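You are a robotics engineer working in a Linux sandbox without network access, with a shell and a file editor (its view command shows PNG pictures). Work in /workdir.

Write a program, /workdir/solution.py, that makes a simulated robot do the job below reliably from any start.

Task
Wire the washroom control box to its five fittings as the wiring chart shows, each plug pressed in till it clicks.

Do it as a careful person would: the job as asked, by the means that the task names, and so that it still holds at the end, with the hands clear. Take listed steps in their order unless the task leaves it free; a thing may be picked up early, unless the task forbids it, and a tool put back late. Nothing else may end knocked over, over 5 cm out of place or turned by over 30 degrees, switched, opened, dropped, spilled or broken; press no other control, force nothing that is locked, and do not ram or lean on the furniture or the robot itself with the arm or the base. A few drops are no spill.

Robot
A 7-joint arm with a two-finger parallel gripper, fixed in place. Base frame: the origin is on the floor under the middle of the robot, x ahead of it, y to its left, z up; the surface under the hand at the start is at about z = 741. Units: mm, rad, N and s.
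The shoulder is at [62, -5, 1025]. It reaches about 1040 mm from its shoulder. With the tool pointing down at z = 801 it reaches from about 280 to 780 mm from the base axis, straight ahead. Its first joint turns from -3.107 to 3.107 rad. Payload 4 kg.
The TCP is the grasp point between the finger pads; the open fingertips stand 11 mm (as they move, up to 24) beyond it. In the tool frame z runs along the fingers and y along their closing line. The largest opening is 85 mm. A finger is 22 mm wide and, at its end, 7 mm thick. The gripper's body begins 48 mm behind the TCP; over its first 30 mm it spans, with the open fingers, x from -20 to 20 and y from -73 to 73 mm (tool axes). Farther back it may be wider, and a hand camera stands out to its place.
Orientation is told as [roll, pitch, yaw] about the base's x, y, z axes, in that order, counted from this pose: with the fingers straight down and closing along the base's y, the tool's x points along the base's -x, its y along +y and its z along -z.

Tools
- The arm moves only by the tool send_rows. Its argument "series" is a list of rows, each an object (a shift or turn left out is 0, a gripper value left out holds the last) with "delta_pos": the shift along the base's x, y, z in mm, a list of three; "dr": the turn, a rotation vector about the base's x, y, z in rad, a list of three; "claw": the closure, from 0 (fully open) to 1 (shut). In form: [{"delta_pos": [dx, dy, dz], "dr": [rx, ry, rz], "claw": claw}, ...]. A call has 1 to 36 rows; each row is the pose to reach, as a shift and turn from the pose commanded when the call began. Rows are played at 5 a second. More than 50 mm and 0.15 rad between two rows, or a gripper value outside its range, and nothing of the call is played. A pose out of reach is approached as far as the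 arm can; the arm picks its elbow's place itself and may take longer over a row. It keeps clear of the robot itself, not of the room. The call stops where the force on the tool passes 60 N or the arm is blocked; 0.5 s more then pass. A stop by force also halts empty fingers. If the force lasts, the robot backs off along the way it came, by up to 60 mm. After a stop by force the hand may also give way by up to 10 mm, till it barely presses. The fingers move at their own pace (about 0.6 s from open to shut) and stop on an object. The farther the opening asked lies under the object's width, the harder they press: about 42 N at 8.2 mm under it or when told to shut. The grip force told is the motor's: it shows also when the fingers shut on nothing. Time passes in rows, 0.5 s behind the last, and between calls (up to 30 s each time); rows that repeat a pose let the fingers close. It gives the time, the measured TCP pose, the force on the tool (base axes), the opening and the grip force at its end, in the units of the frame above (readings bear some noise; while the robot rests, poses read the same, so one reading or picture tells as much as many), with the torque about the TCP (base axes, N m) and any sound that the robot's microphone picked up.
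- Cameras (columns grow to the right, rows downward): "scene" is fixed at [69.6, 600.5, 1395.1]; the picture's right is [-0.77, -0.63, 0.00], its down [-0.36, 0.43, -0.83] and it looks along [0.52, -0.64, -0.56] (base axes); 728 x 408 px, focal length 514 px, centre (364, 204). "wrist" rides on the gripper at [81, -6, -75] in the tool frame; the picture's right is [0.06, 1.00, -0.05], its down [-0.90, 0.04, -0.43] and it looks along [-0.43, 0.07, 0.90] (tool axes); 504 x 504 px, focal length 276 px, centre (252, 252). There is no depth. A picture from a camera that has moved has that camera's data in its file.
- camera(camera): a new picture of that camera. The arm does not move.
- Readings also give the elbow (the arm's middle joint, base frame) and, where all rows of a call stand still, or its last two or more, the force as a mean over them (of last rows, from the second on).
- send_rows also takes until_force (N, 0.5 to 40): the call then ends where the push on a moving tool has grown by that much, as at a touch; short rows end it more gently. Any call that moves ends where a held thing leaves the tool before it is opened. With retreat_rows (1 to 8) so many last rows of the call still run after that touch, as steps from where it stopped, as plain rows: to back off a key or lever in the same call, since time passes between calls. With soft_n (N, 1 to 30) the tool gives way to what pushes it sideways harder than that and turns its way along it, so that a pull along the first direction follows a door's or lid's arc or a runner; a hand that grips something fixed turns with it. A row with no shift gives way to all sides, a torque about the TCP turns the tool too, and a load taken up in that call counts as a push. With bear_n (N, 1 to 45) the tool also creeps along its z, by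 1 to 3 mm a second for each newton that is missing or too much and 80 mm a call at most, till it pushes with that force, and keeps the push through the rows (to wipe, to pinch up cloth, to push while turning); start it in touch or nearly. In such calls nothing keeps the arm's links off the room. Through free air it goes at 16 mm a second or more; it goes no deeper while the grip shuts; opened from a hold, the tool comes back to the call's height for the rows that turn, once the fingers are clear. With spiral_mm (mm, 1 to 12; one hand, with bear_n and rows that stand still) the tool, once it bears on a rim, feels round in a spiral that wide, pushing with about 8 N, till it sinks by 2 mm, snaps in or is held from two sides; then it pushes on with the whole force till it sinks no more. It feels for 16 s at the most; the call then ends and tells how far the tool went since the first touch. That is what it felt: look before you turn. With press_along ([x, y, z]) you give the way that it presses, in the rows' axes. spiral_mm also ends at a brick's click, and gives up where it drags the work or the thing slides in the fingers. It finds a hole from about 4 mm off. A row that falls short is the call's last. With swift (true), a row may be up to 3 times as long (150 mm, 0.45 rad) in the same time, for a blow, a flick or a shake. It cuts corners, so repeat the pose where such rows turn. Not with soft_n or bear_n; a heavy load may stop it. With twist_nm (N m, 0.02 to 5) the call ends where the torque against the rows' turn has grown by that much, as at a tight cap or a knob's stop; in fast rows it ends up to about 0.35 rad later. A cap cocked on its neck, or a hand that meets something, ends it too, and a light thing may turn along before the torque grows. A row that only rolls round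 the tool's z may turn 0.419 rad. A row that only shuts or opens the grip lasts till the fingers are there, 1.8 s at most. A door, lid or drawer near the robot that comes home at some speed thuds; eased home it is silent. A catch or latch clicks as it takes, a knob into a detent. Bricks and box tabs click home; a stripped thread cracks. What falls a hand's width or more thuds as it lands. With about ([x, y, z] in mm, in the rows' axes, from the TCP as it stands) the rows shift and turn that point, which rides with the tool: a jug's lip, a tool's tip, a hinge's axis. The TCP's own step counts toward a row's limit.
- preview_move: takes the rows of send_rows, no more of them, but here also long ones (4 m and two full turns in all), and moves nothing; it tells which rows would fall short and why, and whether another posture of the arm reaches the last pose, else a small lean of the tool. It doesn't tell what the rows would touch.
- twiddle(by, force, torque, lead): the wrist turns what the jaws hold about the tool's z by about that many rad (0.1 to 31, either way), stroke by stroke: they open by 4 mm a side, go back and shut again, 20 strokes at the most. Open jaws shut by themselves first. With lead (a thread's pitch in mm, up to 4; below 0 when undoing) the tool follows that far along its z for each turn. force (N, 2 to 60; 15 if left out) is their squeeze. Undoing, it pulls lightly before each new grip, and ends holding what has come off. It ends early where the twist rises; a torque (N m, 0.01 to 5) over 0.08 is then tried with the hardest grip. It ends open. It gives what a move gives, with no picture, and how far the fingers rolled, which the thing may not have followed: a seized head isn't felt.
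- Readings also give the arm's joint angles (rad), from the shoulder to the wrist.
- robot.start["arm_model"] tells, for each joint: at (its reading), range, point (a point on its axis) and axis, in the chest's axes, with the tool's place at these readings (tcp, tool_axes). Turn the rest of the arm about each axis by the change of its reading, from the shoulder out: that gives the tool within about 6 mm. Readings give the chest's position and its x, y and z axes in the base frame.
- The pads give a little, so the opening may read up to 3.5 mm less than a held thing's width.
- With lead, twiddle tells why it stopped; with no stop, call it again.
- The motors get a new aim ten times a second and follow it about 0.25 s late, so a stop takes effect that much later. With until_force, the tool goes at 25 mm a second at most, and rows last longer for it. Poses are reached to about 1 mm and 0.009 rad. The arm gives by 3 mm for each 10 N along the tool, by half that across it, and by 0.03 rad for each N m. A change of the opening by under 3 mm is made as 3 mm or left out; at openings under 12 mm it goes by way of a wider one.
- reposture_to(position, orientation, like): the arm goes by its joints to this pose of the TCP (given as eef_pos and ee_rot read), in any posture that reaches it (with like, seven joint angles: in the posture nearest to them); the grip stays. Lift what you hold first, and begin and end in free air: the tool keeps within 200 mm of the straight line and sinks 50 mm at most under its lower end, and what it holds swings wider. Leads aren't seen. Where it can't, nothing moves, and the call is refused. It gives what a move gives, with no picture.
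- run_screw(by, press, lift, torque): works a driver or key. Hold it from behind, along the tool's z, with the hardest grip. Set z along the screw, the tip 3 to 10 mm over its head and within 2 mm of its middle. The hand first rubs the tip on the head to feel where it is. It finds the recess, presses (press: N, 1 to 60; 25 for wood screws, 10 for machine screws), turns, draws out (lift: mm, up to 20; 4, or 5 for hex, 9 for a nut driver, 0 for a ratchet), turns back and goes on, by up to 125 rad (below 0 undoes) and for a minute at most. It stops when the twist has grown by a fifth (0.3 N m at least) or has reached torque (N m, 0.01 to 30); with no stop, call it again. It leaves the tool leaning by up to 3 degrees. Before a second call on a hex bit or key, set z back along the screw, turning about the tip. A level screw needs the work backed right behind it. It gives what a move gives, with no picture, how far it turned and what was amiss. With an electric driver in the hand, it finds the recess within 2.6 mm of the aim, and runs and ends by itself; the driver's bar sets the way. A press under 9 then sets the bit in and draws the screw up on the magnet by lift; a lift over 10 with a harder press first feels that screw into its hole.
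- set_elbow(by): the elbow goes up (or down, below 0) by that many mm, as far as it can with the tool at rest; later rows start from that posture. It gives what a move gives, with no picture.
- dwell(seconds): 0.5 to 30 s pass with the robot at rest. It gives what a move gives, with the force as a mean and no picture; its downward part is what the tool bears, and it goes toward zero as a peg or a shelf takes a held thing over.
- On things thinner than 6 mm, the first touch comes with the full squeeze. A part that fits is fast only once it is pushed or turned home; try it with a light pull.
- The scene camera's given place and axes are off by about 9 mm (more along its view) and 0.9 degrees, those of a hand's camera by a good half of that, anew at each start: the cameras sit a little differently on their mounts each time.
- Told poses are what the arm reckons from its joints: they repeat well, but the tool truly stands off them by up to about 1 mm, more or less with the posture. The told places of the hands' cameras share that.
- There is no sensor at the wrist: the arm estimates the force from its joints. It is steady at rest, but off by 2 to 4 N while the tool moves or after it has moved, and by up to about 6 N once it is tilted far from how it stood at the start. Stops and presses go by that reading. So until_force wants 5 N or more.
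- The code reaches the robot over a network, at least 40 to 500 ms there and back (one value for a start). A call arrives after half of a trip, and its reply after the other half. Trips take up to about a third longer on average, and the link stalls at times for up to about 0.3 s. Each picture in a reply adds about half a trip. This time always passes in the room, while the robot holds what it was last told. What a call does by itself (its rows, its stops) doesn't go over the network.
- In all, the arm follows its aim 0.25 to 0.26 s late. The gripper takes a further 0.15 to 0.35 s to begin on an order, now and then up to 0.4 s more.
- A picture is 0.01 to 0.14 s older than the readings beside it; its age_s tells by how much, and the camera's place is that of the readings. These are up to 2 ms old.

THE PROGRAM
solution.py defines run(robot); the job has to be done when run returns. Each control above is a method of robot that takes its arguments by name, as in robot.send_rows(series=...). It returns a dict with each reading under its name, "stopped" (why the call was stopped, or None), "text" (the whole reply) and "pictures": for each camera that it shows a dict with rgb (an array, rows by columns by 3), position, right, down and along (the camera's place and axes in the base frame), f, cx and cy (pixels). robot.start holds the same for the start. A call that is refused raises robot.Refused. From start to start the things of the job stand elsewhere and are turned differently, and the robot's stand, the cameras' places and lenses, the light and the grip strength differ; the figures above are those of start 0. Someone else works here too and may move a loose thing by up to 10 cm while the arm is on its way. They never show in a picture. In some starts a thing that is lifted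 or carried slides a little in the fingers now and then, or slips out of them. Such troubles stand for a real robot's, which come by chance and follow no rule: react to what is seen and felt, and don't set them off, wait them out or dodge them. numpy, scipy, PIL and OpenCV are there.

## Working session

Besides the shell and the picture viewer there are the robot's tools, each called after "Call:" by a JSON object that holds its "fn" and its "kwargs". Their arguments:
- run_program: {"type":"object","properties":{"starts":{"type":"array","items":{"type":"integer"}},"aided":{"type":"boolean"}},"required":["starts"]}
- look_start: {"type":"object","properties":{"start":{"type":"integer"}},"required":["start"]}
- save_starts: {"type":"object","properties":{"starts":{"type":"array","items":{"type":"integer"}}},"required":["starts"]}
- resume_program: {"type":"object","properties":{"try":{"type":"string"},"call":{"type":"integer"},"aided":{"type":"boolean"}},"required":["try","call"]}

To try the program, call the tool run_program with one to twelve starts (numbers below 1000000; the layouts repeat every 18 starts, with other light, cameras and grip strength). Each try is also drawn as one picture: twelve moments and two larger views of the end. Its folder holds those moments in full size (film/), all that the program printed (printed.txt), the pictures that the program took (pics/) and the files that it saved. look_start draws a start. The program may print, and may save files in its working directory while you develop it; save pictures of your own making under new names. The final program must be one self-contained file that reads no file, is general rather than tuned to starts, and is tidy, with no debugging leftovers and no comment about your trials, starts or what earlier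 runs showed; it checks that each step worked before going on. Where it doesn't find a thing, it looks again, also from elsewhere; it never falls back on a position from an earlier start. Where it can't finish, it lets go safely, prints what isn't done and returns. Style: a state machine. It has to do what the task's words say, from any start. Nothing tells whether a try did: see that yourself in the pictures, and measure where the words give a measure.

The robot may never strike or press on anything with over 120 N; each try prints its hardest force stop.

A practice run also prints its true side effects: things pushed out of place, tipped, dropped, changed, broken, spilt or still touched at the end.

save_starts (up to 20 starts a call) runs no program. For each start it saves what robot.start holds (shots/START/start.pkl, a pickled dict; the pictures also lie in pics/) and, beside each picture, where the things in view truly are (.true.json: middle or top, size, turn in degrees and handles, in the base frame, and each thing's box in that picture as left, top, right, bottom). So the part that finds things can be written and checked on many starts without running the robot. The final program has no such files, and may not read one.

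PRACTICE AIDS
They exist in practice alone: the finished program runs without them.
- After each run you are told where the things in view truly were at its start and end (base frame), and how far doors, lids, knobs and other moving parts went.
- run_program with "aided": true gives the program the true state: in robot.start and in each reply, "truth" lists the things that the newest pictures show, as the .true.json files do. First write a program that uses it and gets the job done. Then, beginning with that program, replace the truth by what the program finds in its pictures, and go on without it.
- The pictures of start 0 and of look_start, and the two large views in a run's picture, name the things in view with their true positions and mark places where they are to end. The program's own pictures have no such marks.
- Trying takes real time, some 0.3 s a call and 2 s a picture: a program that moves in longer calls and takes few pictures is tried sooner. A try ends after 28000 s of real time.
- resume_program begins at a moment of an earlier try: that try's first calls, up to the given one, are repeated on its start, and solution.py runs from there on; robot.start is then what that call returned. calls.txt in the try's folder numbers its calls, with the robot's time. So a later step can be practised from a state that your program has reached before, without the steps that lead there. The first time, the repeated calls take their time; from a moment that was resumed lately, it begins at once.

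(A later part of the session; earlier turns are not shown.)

```bash
cd /workdir && cat src/a_head.py src/b_arm.py src/c_cam.py src/d_sock.py
```

```text
"""Wires the washroom control box to its five fittings as the wiring chart shows."""
import collections
import enum
import functools
import itertools

import cv2
import numpy as np
from scipy import ndimage
from scipy.optimize import least_squares, linear_sum_assignment
from scipy.spatial import cKDTree
from scipy.spatial.transform import Rotation

UP = np.array([0.0, 0.0, 1.0])
TOOL_DOWN = np.diag([-1.0, 1.0, -1.0])


# ---------------------------------------------------------------- geometry

def rot(vector):
    return Rotation.from_rotvec(vector).as_matrix()


def rotvec(matrix):
    return Rotation.from_matrix(matrix).as_rotvec()


def unit(vector):
    return vector / np.linalg.norm(vector, axis=-1, keepdims=True)


def wrap(angle):
    return (angle + np.pi) % (2 * np.pi) - np.pi


def heading(yaw):
    return np.array([np.cos(yaw), np.sin(yaw), 0.0])


def pointing(yaw, slope):
    """Axes whose x points along `yaw` and rises by `slope`, and whose y is level."""
    return rot(yaw * UP) @ rot([0.0, -slope, 0.0])


def tool_axes(yaw, lean):
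    """The tool's axes when the fingers point down and, by `lean`, ahead along `yaw`."""
    return pointing(yaw, lean) @ TOOL_DOWN


class Pose:
    """A frame: its origin p and its axes as the columns of R."""

    def __init__(self, p, R):
        self.p, self.R = np.array(p, float), np.array(R, float)

    def __matmul__(self, other):
        return Pose(self.out(other.p), self.R @ other.R)

    def out(self, points):
        return np.asarray(points, float) @ self.R.T + self.p

    def into(self, points):
        return (np.asarray(points, float) - self.p) @ self.R

    def inverse(self):
        return Pose(-self.p @ self.R, self.R.T)

    def shifted(self, by):
        return Pose(self.p + by, self.R)


# ---------------------------------------------------------------- the arm

class Kinematics:
    """The arm's model. It works with the elbow swung out and the wrist flipped, where
    no joint comes near its end while the hand camera is on the robot's side."""

    POSTURE = np.array([0.6, 1.0, 1.1, 1.6, 1.9, -1.0, 0.8])

    def __init__(self, start):
        model = start["arm_model"]
        self.chest = Pose(start["chest position"], np.transpose(start["chest axes"]))
        self.at = np.array(model["at"])
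        self.points = np.array(model["point"])
        self.axes = unit(np.array(model["axis"]))
        self.tool = Pose(model["tcp"], np.transpose(model["tool_axes"]))
        self.low, self.high = np.transpose(model["range"]) + [[0.12], [-0.12]]

    def forward(self, joints):
        """The tool's pose and its Jacobian."""
        frame, points, axes = self.chest, [], []
        for point, axis, angle in zip(self.points, self.axes, joints - self.at):
            points.append(frame.out(point))
            axes.append(frame.R @ axis)
            turn = rot(axis * angle)
            frame = frame @ Pose(point - turn @ point, turn)
        tool = frame @ self.tool
        return tool, np.hstack([np.cross(axes, tool.p - np.array(points)), axes]).T

    def solve(self, target, elbow):
        """Joint angles for the pose with the third joint at `elbow`, or None out of reach."""
        joints = self.POSTURE.copy()
        bearing = np.arctan2(target.p[1], target.p[0])
        yaw = np.arctan2(-target.R[0, 1], target.R[1, 1])
        joints[0] += bearing
        joints[2] = elbow
        joints[6] = np.clip(joints[6] + yaw - bearing, -2.8, 2.8)
        free, weights = [0, 1, 3, 4, 5, 6], np.repeat([1.0, 300.0], 3)
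        for _ in range(40):
            tool, jacobian = self.forward(joints)
            error = weights * np.r_[target.p - tool.p, rotvec(target.R @ tool.R.T)]
            if np.linalg.norm(error) < 0.3:
                return joints
            part = weights[:, None] * jacobian[:, free]
            step = np.linalg.solve(part.T @ part + 25 * np.eye(6), part.T @ error)
            joints[free] += step * min(1.0, 0.4 / np.abs(step).max())
            joints = np.clip(joints, self.low, self.high)
        return None


class Arm:
    """Moves the tool and keeps the latest readings."""

    def __init__(self, robot):
        self.robot = robot
        self.kinematics = Kinematics(robot.start)
        self.reading = robot.start
        self.aim = self.pose

    @property
    def pose(self):
        turn = Rotation.from_euler("xyz", self.reading["ee_rot"]).as_matrix()
        return Pose(self.reading["eef_pos"], turn @ TOOL_DOWN)

    @property
    def force(self):
        return np.array(self.reading["ft_force"], float)

    @property
    def opening(self):
        return self.reading["gripper_width"]

    @property
    def joints(self):
        return np.array(self.reading["joint angles"], float)

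    def joints_for(self, target):
        for elbow in (1.1, 1.4, 0.8):
            if (joints := self.kinematics.solve(target, elbow)) is not None:
                return joints
        return None

    def play(self, poses, opening=None, **options):
        """Plays one row for each pose. Returns why the arm stopped early, or None."""
        for first in range(0, len(poses), 36):
            part = poses[first:first + 36]
            rows = [{"delta_pos": (pose.p - self.aim.p).tolist(),
                     "dr": rotvec(pose.R @ self.aim.R.T).tolist()} for pose in part]
            if opening is not None:
                for row in rows:
                    row["claw"] = float(np.clip(1 - opening / 85.0, 0, 1))
            self.reading = self.robot.send_rows(series=rows, **options)
            stopped = self.reading["stopped"]
            if not stopped and np.linalg.norm(self.pose.p - part[-1].p) > 15:
                stopped = "fell short"
            self.aim = self.pose if stopped or "bear_n" in options else part[-1]
            if stopped:
                return stopped
        return None

    def path(self, targets, step=40.0):
        """Poses along straight lines through the targets, `step` mm apart at most."""
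        poses, last = [], self.aim
        for target in targets:
            shift, turn = target.p - last.p, rotvec(target.R @ last.R.T)
            count = int(max(np.linalg.norm(shift) / step, np.linalg.norm(turn) / 0.13)) + 1
            poses += [Pose(last.p + shift * k, rot(turn * k) @ last.R)
                      for k in np.arange(1, count + 1) / count]
            last = target
        return poses

    def move(self, *targets, step=40.0, rest=0, opening=None, **options):
        poses = self.path(targets, step)
        return self.play(poses + poses[-1:] * rest, opening, **options)

    def grip(self, opening):
        self.move(self.aim, opening=opening, rest=1)

    def swing(self, target):
        """Goes to a pose in free air and ends in the working posture. Tells if it got there."""
        joints = self.joints_for(target)
        if joints is None:
            return False
        angles = Rotation.from_matrix(target.R @ TOOL_DOWN).as_euler("xyz")
        try:
            self.reading = self.robot.reposture_to(
                position=target.p.tolist(), orientation=angles.tolist(), like=joints.tolist())
        except self.robot.Refused:
            return False
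        self.aim = self.pose if self.reading["stopped"] else target
        return not self.reading["stopped"]


# ---------------------------------------------------------------- the hand camera

def tip_reach(opening):
    """How far the fingertips stand beyond the TCP at this opening."""
    return np.sqrt(57.2 ** 2 - (opening / 2 - 4.9) ** 2) - 32.1


def gripper_boxes(opening):
    """The gripper as boxes in the tool frame, each given by its low and its high corner."""
    gap, tip = opening / 2, tip_reach(opening)
    half = np.array([((-11, gap, tip - 65), (11, gap + 8, tip)),
                     ((-8, gap, tip - 60), (8, gap + 15, tip - 8)),
                     ((-18, gap + 2, -75), (18, gap + 32, tip - 40)),
                     ((-18, 0, -90), (18, 62, -55)),
                     ((-38, 0, -110), (38, 45, -60))])
    return np.vstack([half, np.sort(half * [1, -1, 1], axis=1)])


def box_corners(low, high):
    return np.array(list(itertools.product(*zip(low, high))), float)


class Camera:
    """The wrist camera. `error` is the true camera frame within the told one."""

    def __init__(self, robot, arm):
        self.robot, self.arm = robot, arm
        self.error = Pose(np.zeros(3), np.eye(3))
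        self.mount = arm.pose.inverse() @ View(self, robot.start["pictures"]["wrist"], 85).told

    def shoot(self):
        picture = self.robot.camera(camera="wrist")["pictures"]["wrist"]
        return View(self, picture, self.arm.opening)

    def aimed(self, point, yaw, dip, distance):
        """The tool's pose from which the camera looks at the point, `dip` below level."""
        along = self.mount.R[:, 2]
        axes = tool_axes(yaw, np.pi / 2 - dip - np.arctan2(-along[0], along[2]))
        return Pose(point - axes @ (along * distance + self.mount.p), axes)


class View:
    """One picture of the wrist camera."""

    def __init__(self, camera, picture, opening):
        self.camera, self.opening = camera, opening
        self.rgb = np.asarray(picture["rgb"], np.uint8)
        self.told = Pose(picture["position"],
                         np.transpose([picture[key] for key in ("right", "down", "along")]))
        self.f = picture["f"]
        self.centre = np.array([picture["cx"], picture["cy"]]) - 0.5

    @property
    def pose(self):
        return self.told @ self.camera.error

    @property
    def tool(self):
        return self.told @ self.camera.mount.inverse()

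    @property
    def grey(self):
        return self.rgb.astype(np.float32).mean(axis=2)

    def project(self, points):
        local = self.pose.into(points)
        return self.centre + self.f * local[..., :2] / np.maximum(local[..., 2:], 1.0)

    def rays(self, pixels):
        flat = (np.asarray(pixels, float) - self.centre) / self.f
        return unit(np.concatenate([flat, np.ones_like(flat[..., :1])], -1)) @ self.pose.R.T

    def on_level(self, pixels, height):
        rays, origin = self.rays(pixels), self.pose.p
        return origin + rays * ((height - origin[2]) / np.minimum(rays[..., 2:], -1e-3))

    def paint(self, mask, points, value=1):
        """Fills the outline of a convex body, given by its corners."""
        pixels = np.clip(self.project(points), -4000, 4000)
        cv2.fillConvexPoly(mask, cv2.convexHull(np.round(pixels * 8).astype(np.int32)),
                           value, shift=3)

    def clear(self, margin=3.0):
        """1 where the hand does not hide the room, else 0."""
        mask = np.ones(self.rgb.shape[:2], np.uint8)
        for low, high in gripper_boxes(self.opening):
            self.paint(mask, self.tool.out(box_corners(low - margin, high + margin)), 0)
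        return mask


def sample(image, pixels):
    """The image at a two-dimensional array of pixel places; 0 outside it."""
    places = np.clip(pixels, -99, 9999).astype(np.float32)
    return cv2.remap(image.astype(np.float32), places[..., 0], places[..., 1], cv2.INTER_LINEAR)


def grid(origin, across, down, columns, rows):
    return origin + np.multiply.outer(rows, down)[:, None] + np.multiply.outer(columns, across)


# ---------------------------------------------------------------- sockets

def dark_spots(view):
    """Pixels of small dark spots that stand alone on an even, pale ground."""
    grey, clear = view.grey, view.clear(6)
    circle = np.array([heading(angle)[:2] for angle in np.arange(16) * np.pi / 8])
    spots = []
    for size in (4.0, 2.8, 2.0, 1.4):
        smooth = cv2.GaussianBlur(grey, (0, 0), size)
        depth = 1 - smooth / (cv2.GaussianBlur(grey, (0, 0), 2 * size) + 8)
        peaks = (depth == ndimage.maximum_filter(depth, 5)) & (depth > 0.15) & (clear > 0)
        pixels = np.argwhere(peaks)[:, ::-1].astype(float)[:20000]
        if not len(pixels):
            continue
        calm = cv2.GaussianBlur(grey, (0, 0), 0.7)
        ring = sample(calm, pixels[:, None] + circle * (2.3 * size + 1.5))
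        core = sample(calm, pixels[:, None] + circle * 0.5 * size).mean(axis=1)
        alone = (ring.min(1) > 0.75 * ring.max(1)) & (core < 0.62 * ring.min(1) - 8)
        for pixel in pixels[alone]:
            if all(np.linalg.norm(pixel - other) > 5 for other in spots):
                spots.append(pixel)
    return np.array(spots).reshape(-1, 2)


def find_socket_row(views, heights):
    """The level line along which dark spots of several views meet, as a frame with x into
    the faces and y along the row; None if there is none."""
    spots = [dark_spots(view) for view in views]
    owner = np.concatenate([np.full(len(found), k) for k, found in enumerate(spots)])
    best, row = 6.0, None
    for height in heights if len(owner) else ():
        points = np.vstack([view.on_level(found, height) for view, found in zip(views, spots)])
        pairs = cKDTree(points).query_pairs(8.0, output_type="ndarray")
        pairs = pairs[owner[pairs[:, 0]] != owner[pairs[:, 1]]]
        if len(pairs) < 6:
            continue
        weight = np.exp(-np.sum((points[pairs[:, 0]] - points[pairs[:, 1]]) ** 2, 1) / 40)
        middles = points[pairs].mean(axis=1)
        for yaw in np.arange(-0.7, 0.7, 0.01):
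            depth = middles @ heading(yaw)
            near = np.abs(depth[:, None] - depth) < 5
            votes = near @ weight
            members = middles[near[votes.argmax()]]
            if votes.max() > best and np.ptp(members[:, 1]) > 200:
                best, row = votes.max(), members
    return None if row is None else row_frame(row)


def row_frame(points):
    slope = np.polyfit(points[:, 1], points[:, 0], 1)[0]
    return Pose(points.mean(axis=0), rot(-np.arctan(slope) * UP))


def socket_likeness(view, row, origin, half_width, half_height, step):
    """How well a bore in a metal ring explains the picture, over a patch of the row's plane.
    Returns the patch's points and a score from 0 to 1 for each."""
    reach = int(round(7.0 / step))
    columns, rows = (np.arange(-count, count + 1) * step for count in
                     (int(half_width / step) + reach, int(half_height / step) + reach))
    points = grid(origin, row.R[:, 1], UP, columns, rows)
    pixels = view.project(points)
    patch = sample(view.grey, pixels).astype(float)
    radius = np.hypot(*np.mgrid[-reach:reach + 1, -reach:reach + 1]) * step
    inside = radius <= 7.0
    blur = 0.8 * np.clip(view.pose.into(origin)[2], 100, 350) / view.f
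    ring, bore = (1 / (1 + np.exp(1.7 * (radius[inside] - edge) / blur)) for edge in (3.7, 2.8))
    basis, triangle = np.linalg.qr(np.transpose([np.ones_like(ring), ring, bore]))
    parts = []
    for column in (basis * np.sign(np.diag(triangle))).T:
        kernel = np.zeros(radius.shape)
        kernel[inside] = column
        parts.append(cv2.filter2D(patch, -1, kernel))
    spread = cv2.filter2D(patch ** 2, -1, inside.astype(float)) - parts[0] ** 2
    on_pale = np.minimum(parts[1], 0) ** 2 + np.minimum(parts[2], 0) ** 2
    on_dark = np.maximum(0.45 * parts[1] - 0.89 * parts[2], 0) ** 2
    score = np.maximum(on_pale, on_dark) / (spread + 6.0 * inside.sum())
    seen = ndimage.minimum_filter(sample(view.clear(1.5), pixels), int(10 / step)) > 0.99
    keep = (slice(reach, -reach),) * 2
    return points[keep], np.where(seen, score, np.nan)[keep]


def list_sockets(views, row):
    """Rough places of all sockets along the row, from left to right."""
    profiles = []
    for view in views:
        points, score = socket_likeness(view, row, row.p, 600, 5, 0.5)
        line = points[len(points) // 2]
        near = np.linalg.norm(line - view.pose.p, axis=1) < 450
        profiles.append(ndimage.maximum_filter1d(np.nan_to_num(score).max(axis=0) * near, 9))
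    profile = ndimage.gaussian_filter1d(np.sort(profiles, axis=0)[-2:].mean(axis=0), 4)
    peaks = np.flatnonzero((profile == ndimage.maximum_filter1d(profile, 91)) & (profile > 0.45))
    return line[np.sort(peaks[np.argsort(-profile[peaks])[:10]])[::-1]]


def spot_socket(view, row, guess, reach):
    """Where the view shows the socket near `guess`, as a point of the row's plane, or None."""
    points, score = socket_likeness(view, row, guess, reach, reach, 0.25)
    if not np.nan_to_num(score).max() > 0.5:
        return None
    i, j = np.unravel_index(np.nanargmax(score), score.shape)
    around = np.pad(score, 1, constant_values=np.nan)[i:i + 3, j:j + 3]
    if np.isnan(around).any():
        return None
    up, left = (0.125 * (a - c) / min(a - 2 * b + c, -1e-9) for a, b, c in (around[:, 1], around[1]))
    return points[i, j] + up * UP + left * row.R[:, 1]


def calibrate(camera, views, row, sockets):
    """Adjusts the camera's mounting error and the sockets' places to all their sightings.
    Returns the places, and for each the number of views that agree with it."""
    for reach in (9.0, 3.0):
        sightings = [(v, s, view.project(point))
                     for v, view in enumerate(views) for s, socket in enumerate(sockets)
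                     if unit(socket - view.pose.p) @ row.R[:, 0] > 0.4
                     and (point := spot_socket(view, row, socket, reach)) is not None]
        if len(sightings) < 2 * len(sockets):
            return sockets, np.zeros(len(sockets))
        by, of, pixels = (np.array(column) for column in zip(*sightings))
        origins = np.array([view.told.p for view in views])[by]
        axes = np.array([view.told.R for view in views])[by]

        def misfit(x):
            error = Pose(x[:3], rot(x[3:6] / 300))
            places, sway = np.split(x[6:].reshape(-1, 3), [len(sockets)])
            local = error.into(np.einsum("ni,nij->nj", places[of] - origins - sway[by], axes))
            seen = views[0].centre + views[0].f * local[:, :2] / local[:, 2:]
            return np.r_[(seen - pixels).ravel() / 0.25, sway.ravel() / 0.4, x[:6] / 4]

        fit = least_squares(misfit, np.r_[np.zeros(6), sockets.ravel(), np.zeros(3 * len(views))],
                            loss="soft_l1", f_scale=2.0, max_nfev=60)
        camera.error = Pose(fit.x[:3], rot(fit.x[3:6] / 300))
        sockets = fit.x[6:6 + sockets.size].reshape(-1, 3)
        row = row_frame(sockets)
    agree = np.linalg.norm(fit.fun[:pixels.size].reshape(-1, 2), axis=1) < 5
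    return sockets, np.bincount(of[agree], minlength=len(sockets))
```

```bash
cd /workdir && cat src/f_plug.py src/g_chart.py dev.py; cat dg.py o.sh p.py lib.py ed.py; ls runs/013 runs/013/* | head -60
```

```text
# ---------------------------------------------------------------- leads and plugs

HUES = {"red": 0, "yellow": 47, "green": 120, "blue": 220}
COLOURS = (*HUES, "black")


def colour_strengths(tint):
    """For each lead colour, how clearly (from 0 to over 1) each pixel has it. `tint` is the picture
    divided by the colour of its pale ground."""
    hue, saturation, value = cv2.split(cv2.cvtColor(tint.astype(np.float32), cv2.COLOR_RGB2HSV))
    vivid = np.maximum(saturation * value / np.maximum(value, 0.45) - 0.1, 0) / 0.42
    strengths = {colour: vivid * np.clip((30 - np.abs((hue - centre + 180) % 360 - 180)) / 14, 0, 1)
                 for colour, centre in HUES.items()}
    dark = np.clip((0.72 - value) / 0.42, 0, 1)
    return dict(strengths, black=dark * np.clip(2.2 - 3 * vivid, 0, 1), any=np.maximum(vivid, dark))


class Scene(View):
    """A view in which the leads are told from the table. `bench` is the frame on the
    table under the sockets."""

    def __init__(self, view, bench, margin=2.0):
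        vars(self).update(vars(view))
        self.open = self.clear(margin)
        pixels = np.stack(np.meshgrid(*map(np.arange, self.open.shape[::-1])), axis=-1)
        ahead = bench.into(self.on_level(pixels, bench.p[2]))[..., 0]
        table = (ahead < -20) & (ahead > -420) & (self.open > 0)
        rgb = cv2.GaussianBlur(self.rgb.astype(np.float32), (0, 0), 0.5) + 1
        usual = np.median(rgb[table if table.sum() > 500 else self.open > 0], axis=0)
        low, high = (rgb / usual).min(axis=2), (rgb / usual).max(axis=2)
        bare = (table & (low > 0.6) & (low > 0.82 * high)).astype(np.float32)[..., None]
        ground = ((cv2.blur(rgb * bare, (61, 61)) + 0.01 * usual)
                  / (cv2.blur(bare, (61, 61))[..., None] + 0.01))
        self.strength = colour_strengths(rgb / ground)

    def read(self, image, points):
        """The image's values where it shows these points."""
        pixels = self.project(points)
        return ndimage.map_coordinates(image, [pixels[..., 1], pixels[..., 0]], np.float32, order=1)

    def shows(self, points):
        return self.read(self.open, points) > 0.99

    def has(self, colour, points):
        """How surely (0 to 1) the picture has the colour at these points."""
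        return np.clip(2.5 * self.read(self.strength[colour], points) - 0.75, 0, 1)


class Plug:
    """A plug: x runs from its middle toward its pin. Its measures are in half widths."""

    BODY, PIN, ROUNDING = np.array([1.82, 1.0, 1.0]), 3.2, 0.3

    def __init__(self, colour, pose, half=7.4):
        self.colour, self.pose, self.half = colour, pose, half

    def at(self, pose):
        return Plug(self.colour, pose, self.half)

    @property
    def yaw(self):
        return np.arctan2(self.pose.R[1, 0], self.pose.R[0, 0])

    @property
    def slope(self):
        return np.arcsin(self.pose.R[2, 0])

    @property
    def roll(self):
        """How far it is rolled off its nearest face."""
        return wrap(4 * np.arctan2(self.pose.R[2, 1], self.pose.R[2, 2])) / 4

    def extent(self, direction):
        """How far the body reaches from its middle in this direction."""
        return self.half * (np.abs(direction @ self.pose.R) @ (self.BODY - self.ROUNDING) + self.ROUNDING)

    def hides(self, points, eye, margin=0.0):
        """Which of the points the body stands in front of or behind, seen from `eye`."""
        eye = self.pose.into(eye)
        rays = self.pose.into(points) - eye + 1e-9
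        ends = [(side * (self.BODY * self.half + margin) - eye) / rays for side in (1, -1)]
        return np.minimum(*ends).max(axis=-1) < np.maximum(*ends).min(axis=-1)

    def outline(self, eye):
        """Points along the contour of body and boot as seen from `eye`, and their normals."""
        local = self.pose.into(eye) / self.half
        corners = box_corners(self.ROUNDING - self.BODY, self.BODY - self.ROUNDING)
        side = unit(np.cross([1.0, 1e-6, 0.0], local))
        rays = corners - local
        flat = rays @ np.transpose([side, np.cross(unit(local), side)]) / (rays @ unit(local))[:, None]
        ring = corners[cv2.convexHull((1000 * flat).astype(np.float32), returnPoints=False)[:, 0]]
        points, normals = [], []
        for a, b in zip(ring, np.roll(ring, 1, axis=0)):
            normal = np.cross(b - a, unit(a - local))
            count = int(round(3.5 * np.linalg.norm(normal)))
            normal = unit(normal) * np.sign(normal @ a)
            for share in (np.arange(count) + 0.5) / max(count, 1):
                point = a + share * (b - a) + self.ROUNDING * normal
                if abs(point @ side) > (0.6 if point[0] < 0 else 0.35 * (local[0] > -2)):
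                    points.append(point)
                    normals.append(normal)
        body = len(points)
        for x, sign in itertools.product(np.linspace(-2.1, -3.1, 5), (1, -1)):
            points.append(np.array([x, 0, 0]) + sign * side * (0.76 + 0.12 * x))
            normals.append(sign * side)
        points, normals = self.pose.out(np.array(points) * self.half), normals @ self.pose.R.T
        keep = (np.arange(len(points)) < body) | ~self.hides(points, eye)
        return points[keep], normals[keep]

    def likeness(self, scene, shifts=np.zeros((1, 3))):
        """How well (up to 1) the scene shows the plug here, for each of the shifts."""
        points, normals = self.outline(scene.pose.p)
        spine = self.pose.out(np.outer(np.linspace(-3.6, 1.4, 16), [self.half, 0, 0]))
        inside = np.vstack([points - 1.7 * normals, spine]) + shifts[:, None]
        outside = points + 2.2 * normals + shifts[:, None]
        filled = 0.6 * scene.has(self.colour, inside) + 1.4 * scene.has("any", inside) - 1
        spilt = scene.has(self.colour, outside)
        return (np.where(scene.shows(inside), filled, 0.5).mean(axis=1)
                - 0.5 * np.where(scene.shows(outside), spilt, 0).mean(axis=1))

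    def overlaps(self, other):
        return np.all(np.abs(self.pose.into(other.pose.p)[:2]) < np.array([3.0, 1.5]) * self.half)

    def fitted(self, scenes, spread, reach=4.0):
        """The plug moved onto its edges in the scenes. `spread` tells how far it may be off:
        along its axes (mm), about them (rad) and in its half width (mm)."""
        plug, change = self, np.zeros(7)
        for span in np.geomspace(reach, 1.2, 7):
            steps = np.arange(-span - 2, span + 2.01, 0.25)
            slopes, gaps, weights = [], [], []
            for scene in scenes:
                points, normals = plug.outline(scene.pose.p)
                lines = points[:, None] + normals[:, None] * steps[:, None]
                profile = scene.read(scene.strength[self.colour], lines)
                drop = np.maximum(profile[:, :-6] - profile[:, 6:], 0)
                peak = steps[3:-3][np.argmax(drop / (1 + (steps[3:-3] / span) ** 2), axis=1)]
                near = drop ** 2 * (np.abs(steps[3:-3] - peak[:, None]) < 1.3) + 1e-9
                arms = points - plug.pose.p
                slopes.append(np.c_[normals @ self.pose.R, np.cross(arms, normals) @ self.pose.R,
                                    np.sum(arms * normals, axis=1) / plug.half])
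                gaps.append(near @ steps[3:-3] / near.sum(axis=1))
                seen = scene.shows(points + normals * (gaps[-1][:, None] + 0.5))
                grain = 0.15 + 0.3 * np.linalg.norm(plug.pose.p - scene.pose.p) / scene.f
                weights.append(seen * np.clip(4 * drop.max(axis=1) - 0.4, 0, 1) / grain ** 2)
            slopes, gaps, weights = np.vstack(slopes), np.concatenate(gaps), np.concatenate(weights)
            prior, step = 1 / np.square(spread), np.zeros(7)
            for scale in (span, span / 2, span / 3):
                weighted = slopes.T * weights / (1 + ((gaps - slopes @ step) / scale) ** 2) ** 2
                step = np.linalg.solve(weighted @ slopes + np.diag(prior),
                                       weighted @ gaps - prior * change)
            change += step
            plug = Plug(self.colour, self.pose @ Pose(change[:3], rot(change[3:6])),
                        self.half + change[6])
        return plug


LYING = (1.5, 1.5, 0.01, 1e-3, 1e-3, 0.1, 0.05)
ANYHOW = (2, 2, 2, 0.1, 0.1, 0.1, 0.1)


def spot_plugs(scene, colour, bench, half, around, reach):
    """What may be plugs of a colour in one scene, taken to lie flat on the table within
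    `reach` of the point `around`."""
    own = (scene.strength[colour] > 0.5).astype(np.uint8)
    bridge = int(7 * scene.f / (scene.pose.p[2] - bench.p[2])) | 1
    whole = cv2.morphologyEx(own, cv2.MORPH_CLOSE, np.ones((bridge, bridge), np.uint8))
    depth = cv2.distanceTransform(whole & (scene.strength["any"] > 0.4) & scene.open, cv2.DIST_L2, 5)
    pixels = np.argwhere((depth > 1.9) & (depth == ndimage.maximum_filter(depth, 5)))
    places = scene.on_level(pixels[:, ::-1], bench.p[2] + half)
    radii = depth[tuple(pixels.T)] * scene.pose.into(places)[:, 2] / scene.f
    likely = ((radii > 4.0) & (radii < 24) & (bench.into(places)[:, 0] < -10)
              & (np.linalg.norm((places - around)[:, :2], axis=1) < reach))
    seeds, found = [], []
    for place, radius in sorted(zip(places[likely], radii[likely]), key=lambda seed: -seed[1]):
        if len(seeds) < 8 and all(np.linalg.norm(place - other) > 9 for other, _ in seeds):
            seeds.append((place, radius))
    for place, radius in seeds:
        steps = np.arange(-radius - 1, radius + 2, 2.0)
        shifts = grid(np.zeros(3), [1, 0, 0], [0, 1, 0], steps, steps).reshape(-1, 3)
        for yaw in np.arange(24) * np.pi / 12:
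            plug = Plug(colour, Pose(place, rot(yaw * UP)), half)
            scores = plug.likeness(scene, shifts).reshape(len(steps), -1)
            for k in np.flatnonzero(scores == ndimage.maximum_filter(scores, 7)):
                found.append((scores.flat[k], plug.at(plug.pose.shifted(shifts[k]))))
    return [plug.fitted([scene], LYING, 2.0) for _, plug in distinct(found, 0.45)]


def find_plugs(scenes, colour, bench, half, around=None):
    """The loose plugs of a colour as (likeness, plug) pairs, the best first. Each is fitted
    to the scene that it was spotted in and to the nearest other one."""
    found = []
    for scene in scenes:
        area = (scene.pose.p, 0.9 * (scene.pose.p[2] - bench.p[2])) if around is None else (around, 60)
        for plug in spot_plugs(scene, colour, bench, half, *area):
            others = [other for other in scenes if other is not scene and other.shows(plug.pose.p[None])[0]]
            pair = [scene] + sorted(others, key=lambda s: np.linalg.norm(s.pose.p - plug.pose.p))[:1]
            ray, heights = scene.pose.p - plug.pose.p, np.arange(0, 46, 1.5)
            shifts = np.outer(heights, ray / ray[2])
            best = np.argmax(plug.likeness(pair[-1], shifts) - 0.004 * heights)
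            plug = plug.at(plug.pose.shifted(shifts[best])).fitted(pair, ANYHOW, 2.5)
            found.append((np.mean([plug.likeness(s)[0] for s in pair]) - 0.003 * heights[best], plug))
    return distinct(found, 0.5)


def settle_plug(plug, scenes):
    """The plug fitted to scenes from several sides, with its likeness. If it does not match
    well as it is, every way that it may point is tried."""
    def rated(guess):
        guess = guess.fitted(scenes, (2, 2, 2, 0.3, 0.2, 0.2, 0.3), 2.5)
        return np.mean([guess.likeness(scene)[0] for scene in scenes]), guess

    def rolled(guess):
        return [rated(guess.at(guess.pose @ Pose(np.zeros(3), rot([roll, 0, 0])))) for roll in (0, -0.5, 0.5)]

    found = rolled(plug)
    if max(score for score, _ in found) < 0.87:
        shifts = np.array(list(itertools.product(np.arange(-9, 10, 3.0), repeat=3)))
        guesses = []
        for yaw, slope in itertools.product(np.arange(16) * np.pi / 8, (-1.1, -0.7, -0.35, 0, 0.35)):
            guess = plug.at(Pose(plug.pose.p, pointing(yaw, slope)))
            scores = np.mean([guess.likeness(scene, shifts) for scene in scenes], axis=0)
            guesses.append((scores.max(), guess.at(guess.pose.shifted(shifts[scores.argmax()]))))
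        for _, guess in sorted(guesses, key=lambda pair: -pair[0])[:4]:
            found += rolled(guess)
    return max(found, key=lambda pair: pair[0])


def distinct(found, least):
    """The best of each group of overlapping (likeness, plug) pairs."""
    kept = []
    for score, plug in sorted(found, key=lambda pair: -pair[0]):
        if score > least and not any(plug.overlaps(other) or other.overlaps(plug) for _, other in kept):
            kept.append((score, plug))
    return kept

# ---------------------------------------------------------------- the wiring chart

def chart_rows(view):
    """For each colour, the pictures of the two fields that its bar joins on the chart;
    None unless the view shows all five bars."""
    rgb = cv2.GaussianBlur(view.rgb[::-1, ::-1].astype(np.float32), (0, 0), 0.5) + 1
    middle = rgb[tuple(slice(size // 2 - 40, size // 2 + 90) for size in rgb.shape[:2])].reshape(-1, 3)
    paper = np.median(middle[middle.min(axis=1) >= np.percentile(middle.min(axis=1), 60)], axis=0)
    strengths, bars = colour_strengths(rgb / paper), {}
    for colour in HUES:
        thin = cv2.morphologyEx(strengths[colour], cv2.MORPH_TOPHAT, np.ones((17, 1), np.uint8))
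        labels, _ = ndimage.label(thin > 0.4)
        longest = 60
        for label in np.flatnonzero(np.bincount(labels.ravel()) > 150)[1:]:
            pixels = np.argwhere(labels == label)[:, ::-1].astype(float)
            along = unit(np.array([1, np.polyfit(*pixels.T, 1)[0]]))
            places, aside = ((pixels - pixels.mean(axis=0)) @ way for way in (along, along[::-1] * [-1, 1]))
            if np.ptp(places) > longest and aside.std() < 0.022 * np.ptp(places) and along[0] > 0.9:
                longest = np.ptp(places)
                bars[colour] = pixels.mean(axis=0) + np.outer([places.min(), places.max()], along)
    if len(bars) < len(HUES):
        return None
    order = sorted(bars, key=lambda colour: bars[colour][0, 1])
    to_picture = cv2.getPerspectiveTransform(np.float32([[0, 0], [1, 0], [0, 1], [1, 1]]),
                                             np.float32([*bars[order[0]], *bars[order[-1]]]))

    def field(image, columns, rows):
        places = grid(np.zeros(2), [1, 0], [0, 1], columns, rows)
        return sample(image, cv2.perspectiveTransform(places, to_picture))

    levels = {colour: cv2.perspectiveTransform(bars[colour][None], np.linalg.inv(to_picture))[0, :, 1].mean()
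              for colour in order}
    taken = np.array(list(levels.values()))
    pitch = np.diff(taken).min()
    free = [level for level in np.r_[taken - pitch, taken + pitch] if np.abs(taken - level).min() > pitch / 2]
    darkness = [field(strengths["black"], np.linspace(0, 1, 50), level + pitch * np.linspace(-0.12, 0.12, 7))
                .max(axis=0).mean() for level in free]
    if not 0.2 < pitch < 0.4 or max(darkness) < 0.6:
        return None
    levels["black"] = free[np.argmax(darkness)]
    rows = pitch * np.arange(-0.45, 0.45, 1 / 50)
    return {colour: [field(rgb.mean(axis=2), np.arange(*span, 1 / 240), level + rows)
                     for span in ((-0.35, 0), (1, 1.65))] for colour, level in levels.items()}


def socket_label(views, row, socket):
    """The lettering above a socket, dark on pale, from the view that shows it best."""
    points = grid(socket, -row.R[:, 1], -UP, np.arange(-40, 40.1, 0.5), np.arange(-28, -9, 0.5))
    view = max(views, key=lambda view: sample(view.clear(), view.project(points)).mean() ** 20
               * (socket - view.pose.p) @ row.R[:, 0] / np.sum((socket - view.pose.p) ** 2))
    patch = sample(cv2.GaussianBlur(view.grey, (0, 0), 0.5), view.project(points))
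    centre = patch.shape[1] // 2
    patch -= np.median(patch[[0, 1, 2, -3, -2, -1]], axis=0)
    patch *= -np.sign(patch[:, centre - 20:centre + 20].mean())
    ink = patch < 0.45 * patch[:, centre - 20:centre + 20].min()
    words, _ = ndimage.label(ndimage.maximum_filter1d(ink.any(axis=0), 11))
    columns = np.flatnonzero(words == words[centre])
    lines = np.flatnonzero(ndimage.maximum_filter1d(ink[:, columns].any(axis=1), 5))
    return patch[np.ix_(lines, columns)] if len(lines) else patch


def lettering_match(label, field):
    """The best correlation of the label with a part of the field, at any likely size."""
    best = 0.0
    for height, stretch in itertools.product(range(18, 36), np.linspace(0.84, 1.2, 10)):
        width = int(height * stretch * label.shape[1] / label.shape[0])
        if 0 < width < field.shape[1]:
            match = cv2.matchTemplate(field, cv2.resize(label, (width, height)), cv2.TM_CCOEFF_NORMED)
            best = max(best, match.max())
    return best


def read_chart(view, labels):
    """For each colour, the numbers of the two sockets that the chart gives it; None if the
    view leaves a doubt."""
    rows = chart_rows(view)
    if rows is None:
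        return None
    match = np.array([[lettering_match(label, field) for label in labels]
                      for fields in rows.values() for field in fields])
    ends, sockets = linear_sum_assignment(match, maximize=True)
    if match[ends, sockets].min() < 0.7:
        return None
    return dict(zip(rows, sockets.reshape(-1, 2).tolist()))



# ================= development wrapper
import pickle,traceback,time
def run(robot):
    np.set_printoptions(precision=1,suppress=True,linewidth=200)
    out=open('out.txt','w');log=[];st={'tag':'','truth':None}
    def P(*a): print(*a,file=out,flush=True)
    globals()['NOTE']=lambda *a: P('     :',*a)
    class R:
        start=robot.start;Refused=robot.Refused
        def camera(s,**k):
            r=robot.camera(**k);p=r['pictures']['wrist'];st['truth']=r.get('truth')
            log.append((st['tag'],p,dict({k:v for k,v in job.arm.reading.items() if k not in('pictures','arm_model','text')},truth=r.get('truth'))));return r
        def note(s,r,n,k):
            k={a:b for a,b in k.items() if a in('until_force','bear_n')}
            if r['stopped'] or r.get('heard') or 'bear_n' in k:
                P('     .',n,k,'t',r['time_s'],'F',np.array(r['ft_force']),'open',r['gripper_width'],r.get('heard'),(r['stopped'] or '')[11:42],((job.arm.__class__.pose.fget(type('A',(),{'reading':r}))@job.held).out([Plug.PIN*job.bench.half,0,0])-job.bench.sockets[job.socket])@job.bench.row.R if st['tag'] in('insert','release') else '')
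            return r
        def send_rows(s,**k): return s.note(robot.send_rows(**k),'rows',k)
        def reposture_to(s,**k):
            try: return s.note(robot.reposture_to(**k),'swing',k)
            except robot.Refused as e: P('     . refused',str(e)[:100]);raise
    job=Job(R())
    def show(p): return f'{job.bench.frame.into(p.pose.p)} yaw {np.degrees(p.yaw):.0f} slope {np.degrees(p.slope):.1f} roll {np.degrees(p.roll):.0f}'
    def true(p):
        T=[t for t in st['truth'] or () if t['name']==p.colour+' plug']
        if not T: return ''
        t=min(T,key=lambda t:np.linalg.norm(t['centre']-p.pose.p));return f"| true-est {p.pose.into(t['centre'])} yaw {t['yaw']+90} slope {t['tilt']-90}"
    def wrapstate(name):
        f=getattr(job,name)
        def g():
            st['tag']=name;n0=len(log);t0=time.process_time();nxt=f();x=''
            if name=='find_sockets' and job.bench: x=f'{job.bench.sockets[0]} {job.bench.sockets[-1]} {job.camera.error.p}'
            if name=='read_chart': x=job.wiring
            if name=='feel_table': x=f'{job.bench.table:.1f} {job.bench.row.p[2]-job.bench.table:.1f}'
            if nxt is State.INSPECT: x=f'{job.plug.colour}->{job.socket} {show(job.plug)}'
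            if nxt is State.PICK: g_=job.grasp;x=f'{show(job.plug)} {true(job.plug)} GRASP {g_.for_socket} open {g_.opening:.0f} at {job.plug.pose.into(g_.tool.out([0,0,25]))} lean {np.arccos(-g_.tool.R[2,2]*.9999):.2f} turn {wrap(np.arctan2(-g_.tool.R[0,1],g_.tool.R[1,1])-job.plug.yaw):.1f}'
            if name=='pick': x=f'open {job.arm.opening} {true(job.plug)}'
            if name=='carry' and len(log)>n0: x=true(job.plug.at(job.arm.pose@job.held))
            P(f"{job.arm.reading['time_s']:.0f}s #{n0}-{len(log)} cpu {time.process_time()-t0:.0f} {name}>{nxt.name}",x);return nxt
        setattr(job,name,g)
    for s in State:
        if s is not State.DONE: wrapstate(s.name.lower())
    try: job.run()
    except Exception: P(traceback.format_exc());print('CRASH')
    P('END',job.bench and sorted(job.bench.seated),dict(job.tries))
    if job.bench: pickle.dump((job.bench.sockets,job.camera.error.p,job.camera.error.R),open('cal.pkl','wb'));pickle.dump((job.bench.table,job.bench.half),open('table.pkl','wb'))
    pickle.dump((robot.start,[(t,{k:v for k,v in p.items() if k!='rgb'},r) for t,p,r in log]),open('log.pkl','wb'))
import sys,glob,re
for d in sorted(glob.glob(f'runs/{sys.argv[1]}_start*')):
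    s='';cur=None
    for l in open(d+'/out.txt'):
        m=re.match(r'(\d+)s #(\d+)-\d+ cpu \d+ (\w+)>(\w+) ?(.*)',l)
        if not m:
            if 'Traceback' in l: s+=' CRASH'
            if 'refused' in l: s+='r'
            if 'left the' in l or 'held thing' in l: s+='!'
            if 'thud' in l: s+='THUD'
            if "'until_force': 9" in l: s+='^'
            if 'bear_n' in l: s+='s'
            if "'until_force': 38" in l: s+='p'
            if re.match(r' +\. (rows|swing) \{\}',l): s+='?'
            continue
        t,i,a,b,x=m.groups()
        if a=='choose' and b=='INSPECT':
            k=x.split()[0]
            if k!=cur: s+=f' {k[:3]}{k[-1]}#{i}:';cur=k
        elif a=='inspect' and b!='PICK': s+='i'
        elif a=='pick': s+={'CARRY':'','LAY_DOWN':'L'}.get(b,'x')
        elif a=='carry': s+={'INSERT':'','LAY_DOWN':'c'}.get(b,'D')
        elif a=='insert': s+={'RELEASE':'+','LAY_DOWN':'J'}.get(b,'D')
        elif a=='check': s+=' CHECK'
        elif a not in('inspect','release','lay_down','finish','choose') and b=='FINISH': s+=' FAIL '+a
    print(d[5:],t+'s',s)
# o.sh start fromPic toPic : log lines of the latest run of a start
d=$(ls -d runs/*_start$1 | tail -1)
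awk -v a=$2 -v b=$3 '/^[0-9]+s #/{split(substr($2,2),q,"-");n=q[2]} n>=a && n<=b' $d/out.txt | sed -e 's/ cpu [0-9]*//' -e "s/{'until_force': /u/" -e "s/{'bear_n': /b/" -e 's/the force on the tool c[a-z]*//' -e 's/  */ /g' -e 's/None//g' -e 's/rows //' | cut -c1-${4:-190}
import sys,glob,cv2,numpy as np
# p.py rundir cols scale idx,idx,a-b [y0,y1,x0,x1]
d,cols,sc=sys.argv[1],int(sys.argv[2]),float(sys.argv[3])
d=d if '/' in d else sorted(glob.glob(f'runs/*_start{d}'))[-1]
F=sorted(glob.glob(d+'/pics/*_wrist.png'),key=lambda f:int(f.split('/')[-1].split('_')[0]))[1:]
I=[i for t in sys.argv[4].split(',') for i in range(int(t.split('-')[0]),int(t.split('-')[-1])+1)]
ims=[]
for i in I:
    im=cv2.imread(F[i])[::-1,::-1]
    if len(sys.argv)>5:
        a=list(map(int,sys.argv[5].split(',')));im=im[a[0]:a[1],a[2]:a[3]]
    im=cv2.resize(im,None,fx=sc,fy=sc,interpolation=cv2.INTER_CUBIC if sc>1 else cv2.INTER_AREA);cv2.putText(im,f'{i}',(3,14),0,.5,(255,0,255),1);ims.append(im)
while len(ims)%cols: ims.append(ims[0]*0)
cv2.imwrite('v/a.png',np.vstack([np.hstack(ims[j:j+cols]) for j in range(0,len(ims),cols)]))
import glob,pickle,numpy as np
np.set_printoptions(precision=2,suppress=True,linewidth=200)
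exec(''.join(open(f).read() for f in sorted(glob.glob('/workdir/src/*.py'))))
class Fake:
    def __init__(s,start): s.start=start
def cam_for(start):
    r=Fake(start);a=Arm(r);return Camera(r,a)
import os
def load(d):
    """views of an experiment log, with calibration cached"""
    start,log=pickle.load(open(d+'/log.pkl','rb'));cam=cam_for(start)
    if 'rgb' not in log[0][1]:
        F=sorted(glob.glob(d+'/pics/*_wrist.png'),key=lambda f:int(f.split('/')[-1].split('_')[0]))[1:]
        if len(F)!=len(log): print('pics',len(F),'log',len(log))
        log=log[:len(F)]
        for f,l in zip(F,log): l[1]['rgb']=cv2.imread(f)[...,::-1]
    V=[View(cam,p,r['gripper_width']) for t,p,r in log]
    for v,(t,p,r) in zip(V,log): v.tag=t;v.truth=r.get('truth')
    if not os.path.exists(d+'/cal.pkl'):
        W=[v for v in V if v.tag=='wide'];row=find_socket_row(W,np.arange(720,860,2.));S=list_sockets(W,row)
        S,n=calibrate(cam,[v for v in V if v.tag in('wide','near')],row,S)
        pickle.dump((S,cam.error.p,cam.error.R),open(d+'/cal.pkl','wb'))
    S,p,R=pickle.load(open(d+'/cal.pkl','rb'));cam.error=Pose(p,R)
    z=float(np.median([t['foot_top_z'][0] for t in start['truth'] if 'plug' in t['name']])) if 'truth' in start else S[0,2]-48
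    if os.path.exists(d+'/table.pkl'): z,cam.half=pickle.load(open(d+'/table.pkl','rb'))
    return cam,V,S,z
def tile(ims,cols,name='v/a.png'):
    h=max(i.shape[0] for i in ims);w=max(i.shape[1] for i in ims)
    ims=[cv2.copyMakeBorder(i,0,h-i.shape[0],0,w-i.shape[1],0) for i in ims]
    while len(ims)%cols: ims.append(ims[0]*0)
    cv2.imwrite(name,np.vstack([np.hstack(ims[j:j+cols]) for j in range(0,len(ims),cols)]))
def crop(v,p,mm=40,size=300,pts=(),text='',img=None):
    c=v.project(p);s=size/(2*mm*v.f/v.pose.into(p)[2])
    M=np.array([[-s,0,size/2+s*c[0]],[0,-s,size/2+s*c[1]]])
    im=cv2.warpAffine(v.rgb[...,::-1].copy() if img is None else img,M,(size,size),flags=cv2.INTER_CUBIC)
    for P,col in pts:
        for q in v.project(np.reshape(P,(-1,3)))@M[:,:2].T+M[:,2]: cv2.circle(im,(int(round(q[0])),int(round(q[1]))),1,col,-1)
    for i,t in enumerate(text.split('\n')): cv2.putText(im,t,(3,12+13*i),0,.4,(255,0,255),1)
    return im

def bench_for(cam,S,z):
    b=Bench(S);b.table=z;b.half=getattr(cam,'half',7.2);return b
def sub(f,*pairs):
    s=open(f).read()
    for a,b in pairs:
        assert s.count(a)==1,(f,a,s.count(a))
        s=s.replace(a,b)
    open(f,'w').write(s)
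def between(f,a,b,new):
    s=open(f).read();i=s.index(a);j=s.index(b,i+1) if b else len(s);open(f,'w').write(s[:i]+new+s[j:])ls: cannot access 'runs/013': No such file or directory
ls: cannot access 'runs/013/*': No such file or directory
```

```bash
cd /workdir && python3 dg.py 013; python3 dg.py 012; ls runs/013_start9 runs/013_start9/film; nproc; free -g; sh o.sh 9 125 175 170
```

```text
013_start1 1425s  yel7#17:s+ yel8#23:s+ bla5#33:sp+ bla1#43:s+ red3#53:s+ red0#63:Ls+ gre4#77:s+ gre2#87:sp+ blu6#97:^c^LxLxL!^Lsp+ blu9#143:xsp+ CHECK
013_start10 1688s  red3#18:s+ red0#24:sssJsssJs+ bla5#46:sp+ bla1#56:sp+ yel8#66:s+ yel7#76:^c^LL^L^LL^^c^xLL^L^L^L gre4#136:s+ gre2#146:sp+ blu6#156:s+ blu9#165:s+ CHECK
013_start13 997s  red3#17:s+ red0#23:s+ bla1#33:sp+ bla5#43:sp+ yel7#53:s+ yel8#63:s+ gre4#73:s+ gre2#83:sp+ blu6#93:Ls+ blu9#107:sp+ CHECK
013_start14 1145s  red3#17:s+ red0#23:sp+ bla1#33:s+ bla5#43:sp+ gre4#53:s+ gre2#63:s+ yel7#73:s+ yel8#83:s+ blu6#93:s+ blu9#103:LxLxLLs+ CHECK
013_start2 1023s  red3#17:sp+ red0#23:s+ bla5#33:s+ bla1#43:s+ yel8#53:sp+ yel7#63:s+ gre4#73:sp+ gre2#83:sp+ blu6#93:Ls+ blu9#107:Lsp+ CHECK
013_start3 947s  red3#17:s+ red0#23:s+ bla1#33:sp+ bla5#43:s+ yel7#53:s+ yel8#63:sp+ gre4#73:sp+ gre2#83:s+ blu6#93:s+ blu9#103:Ls+ CHECK
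013_start7 1127s  yel7#17:sp+ yel8#23:sp+ bla5#33:s+ bla1#43:s+ gre4#53:s+ gre2#63:sp+ blu6#73:rsp+ blu9#83:Ls+ red0#97:sp+ red3#107:xL^s+ CHECK
013_start9 1649s  bla1#17:s+ bla5#23:s+ yel7#33:sp+ yel8#43:s+ gre4#53:Lsp+ gre2#67:s+ blu6#77:sp+ blu9#87:s+ red0#97:LixLs+ red3#130:xL^iL^L^L^L^L^L^ CHECK
012_start2 257s  red3#17:s+ red0#22:s+ bla5#31: CRASHr
012_start5 1660s  yel8#17:s+ yel7#22:s+ red3#31:s+ red0#40:s+ bla5#49:s+ bla1#58:LrLixLLi gre4#96:s+ gre2#105:s+ blu6#114:Ls+ blu9#127:s+ bla1#136:xxLi CRASH
012_start9 226s  bla1#17:s+ bla5#22: CRASHr
runs/013_start9:
cal.pkl
calls.txt
film
film.png
log.pkl
out.txt
pics
printed.txt
solution.py
table.pkl

runs/013_start9/film:
00_0s.png
01_61s.png
02_100s.png
03_168s.png
04_240s.png
05_387s.png
06_543s.png
07_819s.png
08_960s.png
09_1185s.png
10_1385s.png
11_1649s.png
2
               total        used        free      shared  buff/cache   available
Mem:               3           0           3           0           0           3
Swap:              0           0           0
1090s #124-127 inspect>PICK [-212.7 128.5 7.9] yaw 53 slope 0.0 roll -10 | true-est [-0.2 0.6 0.4] yaw 233.0 slope 0 GRASP True open 26 at [-1. 0.2 -1.2] lean 0.37 turn 0
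1102s #127-128 pick>CARRY open 14.3 | true-est [-0.9 0.4 0.4] yaw 233.0 slope 0
 : in hand -0.1 [0.1 0.9 0.1] 0.91
1116s #128-129 carry>INSERT | true-est [-3.1 0.9 1. ] yaw -56.0 slope 2
 : socket seen False
 . u7} t 1124.6 F [ 2.6 3.3 -1.9] open 14.3  row 12: [ 6.1 -0.5 -0.8]
 . b28} t 1128.0 F [ 1.4 1.4 -3.2] open 14.3 snap row 3: it sank and bears again, [10.7 -0.2 -0.9]
1128s #129-130 insert>RELEASE 
 . u15} t 1130.0 F [ 0.5 2.3 -2.8] open 14.3  row 6: [10.7 -0.3 -0.9]
1135s #130-130 release>CHOOSE 
1150s #130-134 choose>INSPECT red->3 [-93.9 10.4 13.7] yaw 87 slope -0.1 roll 2
1169s #134-137 inspect>PICK [-95.8 12.4 14. ] yaw 68 slope -46.6 roll -10 | true-est [-0.1 -0.2 0.1] yaw 75.0 slope -34 GRASP False open 15 at [-63.4 5. 7.7] lean 0.01 tu
1187s #137-138 pick>CHOOSE open 14.8 | true-est [-0.1 -0.2 0.1] yaw 75.0 slope -34
1202s #138-142 choose>INSPECT red->3 [-95.1 13.9 12.4] yaw 94 slope -3.0 roll -3
1218s #142-145 inspect>PICK [-96.1 14.9 12.6] yaw 78 slope -36.0 roll 0 | true-est [ 0.1 -0.3 0.8] yaw 77.0 slope -31 GRASP False open 15 at [-59.9 16.2 20.6] lean 0.01 t
1236s #145-146 pick>LAY_DOWN open 2.8 | true-est [ 0.1 -0.3 0.8] yaw 77.0 slope -31
 . u9} t 1241.4 F [ 3.8 -3.5 -3. ] open 2.8  row 9: 
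1248s #146-146 lay_down>INSPECT red->3 [-125.8 62. -17.2] yaw 63 slope -23.9 roll -4
1273s #146-149 inspect>CHOOSE 
1305s #149-157 choose>INSPECT red->3 [-92.1 -23.1 12.3] yaw -25 slope -22.9 roll -0
1321s #157-160 inspect>PICK [-91.4 -23.1 12.5] yaw -21 slope -30.0 roll 8 | true-est [-1.1 0.4 0.1] yaw 73.0 slope -28 GRASP False open 15 at [-34.8 1.4 -9.3] lean 0.01 t
1339s #160-161 pick>LAY_DOWN open 2.8 | true-est [-1.1 0.4 0.1] yaw 73.0 slope -28
 . u9} t 1342.3 F [ 3.9 -1.7 -2.4] open 2.8  row 7: 
1351s #161-161 lay_down>INSPECT red->3 [-104.1 -21.2 0.9] yaw -22 slope -25.1 roll -0
1373s #161-164 inspect>PICK [-93.6 -21.8 11.9] yaw -15 slope -21.8 roll 16 | true-est [-1. 0.3 0.9] yaw 106.0 slope -21 GRASP False open 15 at [-50.1 5.9 -12.4] lean 0.01
1392s #164-165 pick>LAY_DOWN open 2.8 | true-est [-1. 0.3 0.9] yaw 106.0 slope -21
 . u9} t 1395.9 F [ 2.5 -1.6 -2.6] open 2.8  row 6: 
1404s #165-165 lay_down>INSPECT red->3 [-105.6 -19.7 -0.2] yaw -15 slope -19.5 roll -0
1426s #165-168 inspect>PICK [-98.2 -20.2 20.1] yaw -10 slope -21.3 roll -25 | true-est [-1.4 0. 0.7] yaw 133.0 slope -20 GRASP False open 15 at [-50.6 11.9 -2.1] lean 0.0
1444s #168-169 pick>LAY_DOWN open 2.8 | true-est [-1.4 0. 0.7] yaw 133.0 slope -20
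 . u9} t 1446.8 F [ 5.9 -1.1 -2.1] open 2.8  row 7: 
1455s #169-169 lay_down>INSPECT red->3 [-106.9 -18.5 -1.7] yaw -10 slope -18.0 roll -0
1476s #169-172 inspect>PICK [-105.8 -22. 14.4] yaw -17 slope -40.1 roll 33 | true-est [-6.2 -0.6 1.5] yaw 139.0 slope -42 GRASP False open 15 at [-62.3 9.3 -6.1] lean 0.0
1496s #172-173 pick>LAY_DOWN open 3.1 | true-est [-6.2 -0.6 1.5] yaw 139.0 slope -42
 . u9} t 1498.2 F [ 4.3 -1.9 -2.2] open 3.1  row 5: 
1506s #173-173 lay_down>INSPECT red->3 [-113.3 -15.1 -27.7] yaw -18 slope -34.0 roll -0
```

```bash
cd /workdir && python3 p.py 9 3 1.0 14,15,131,135,158,170
```

```text
(no output)
```

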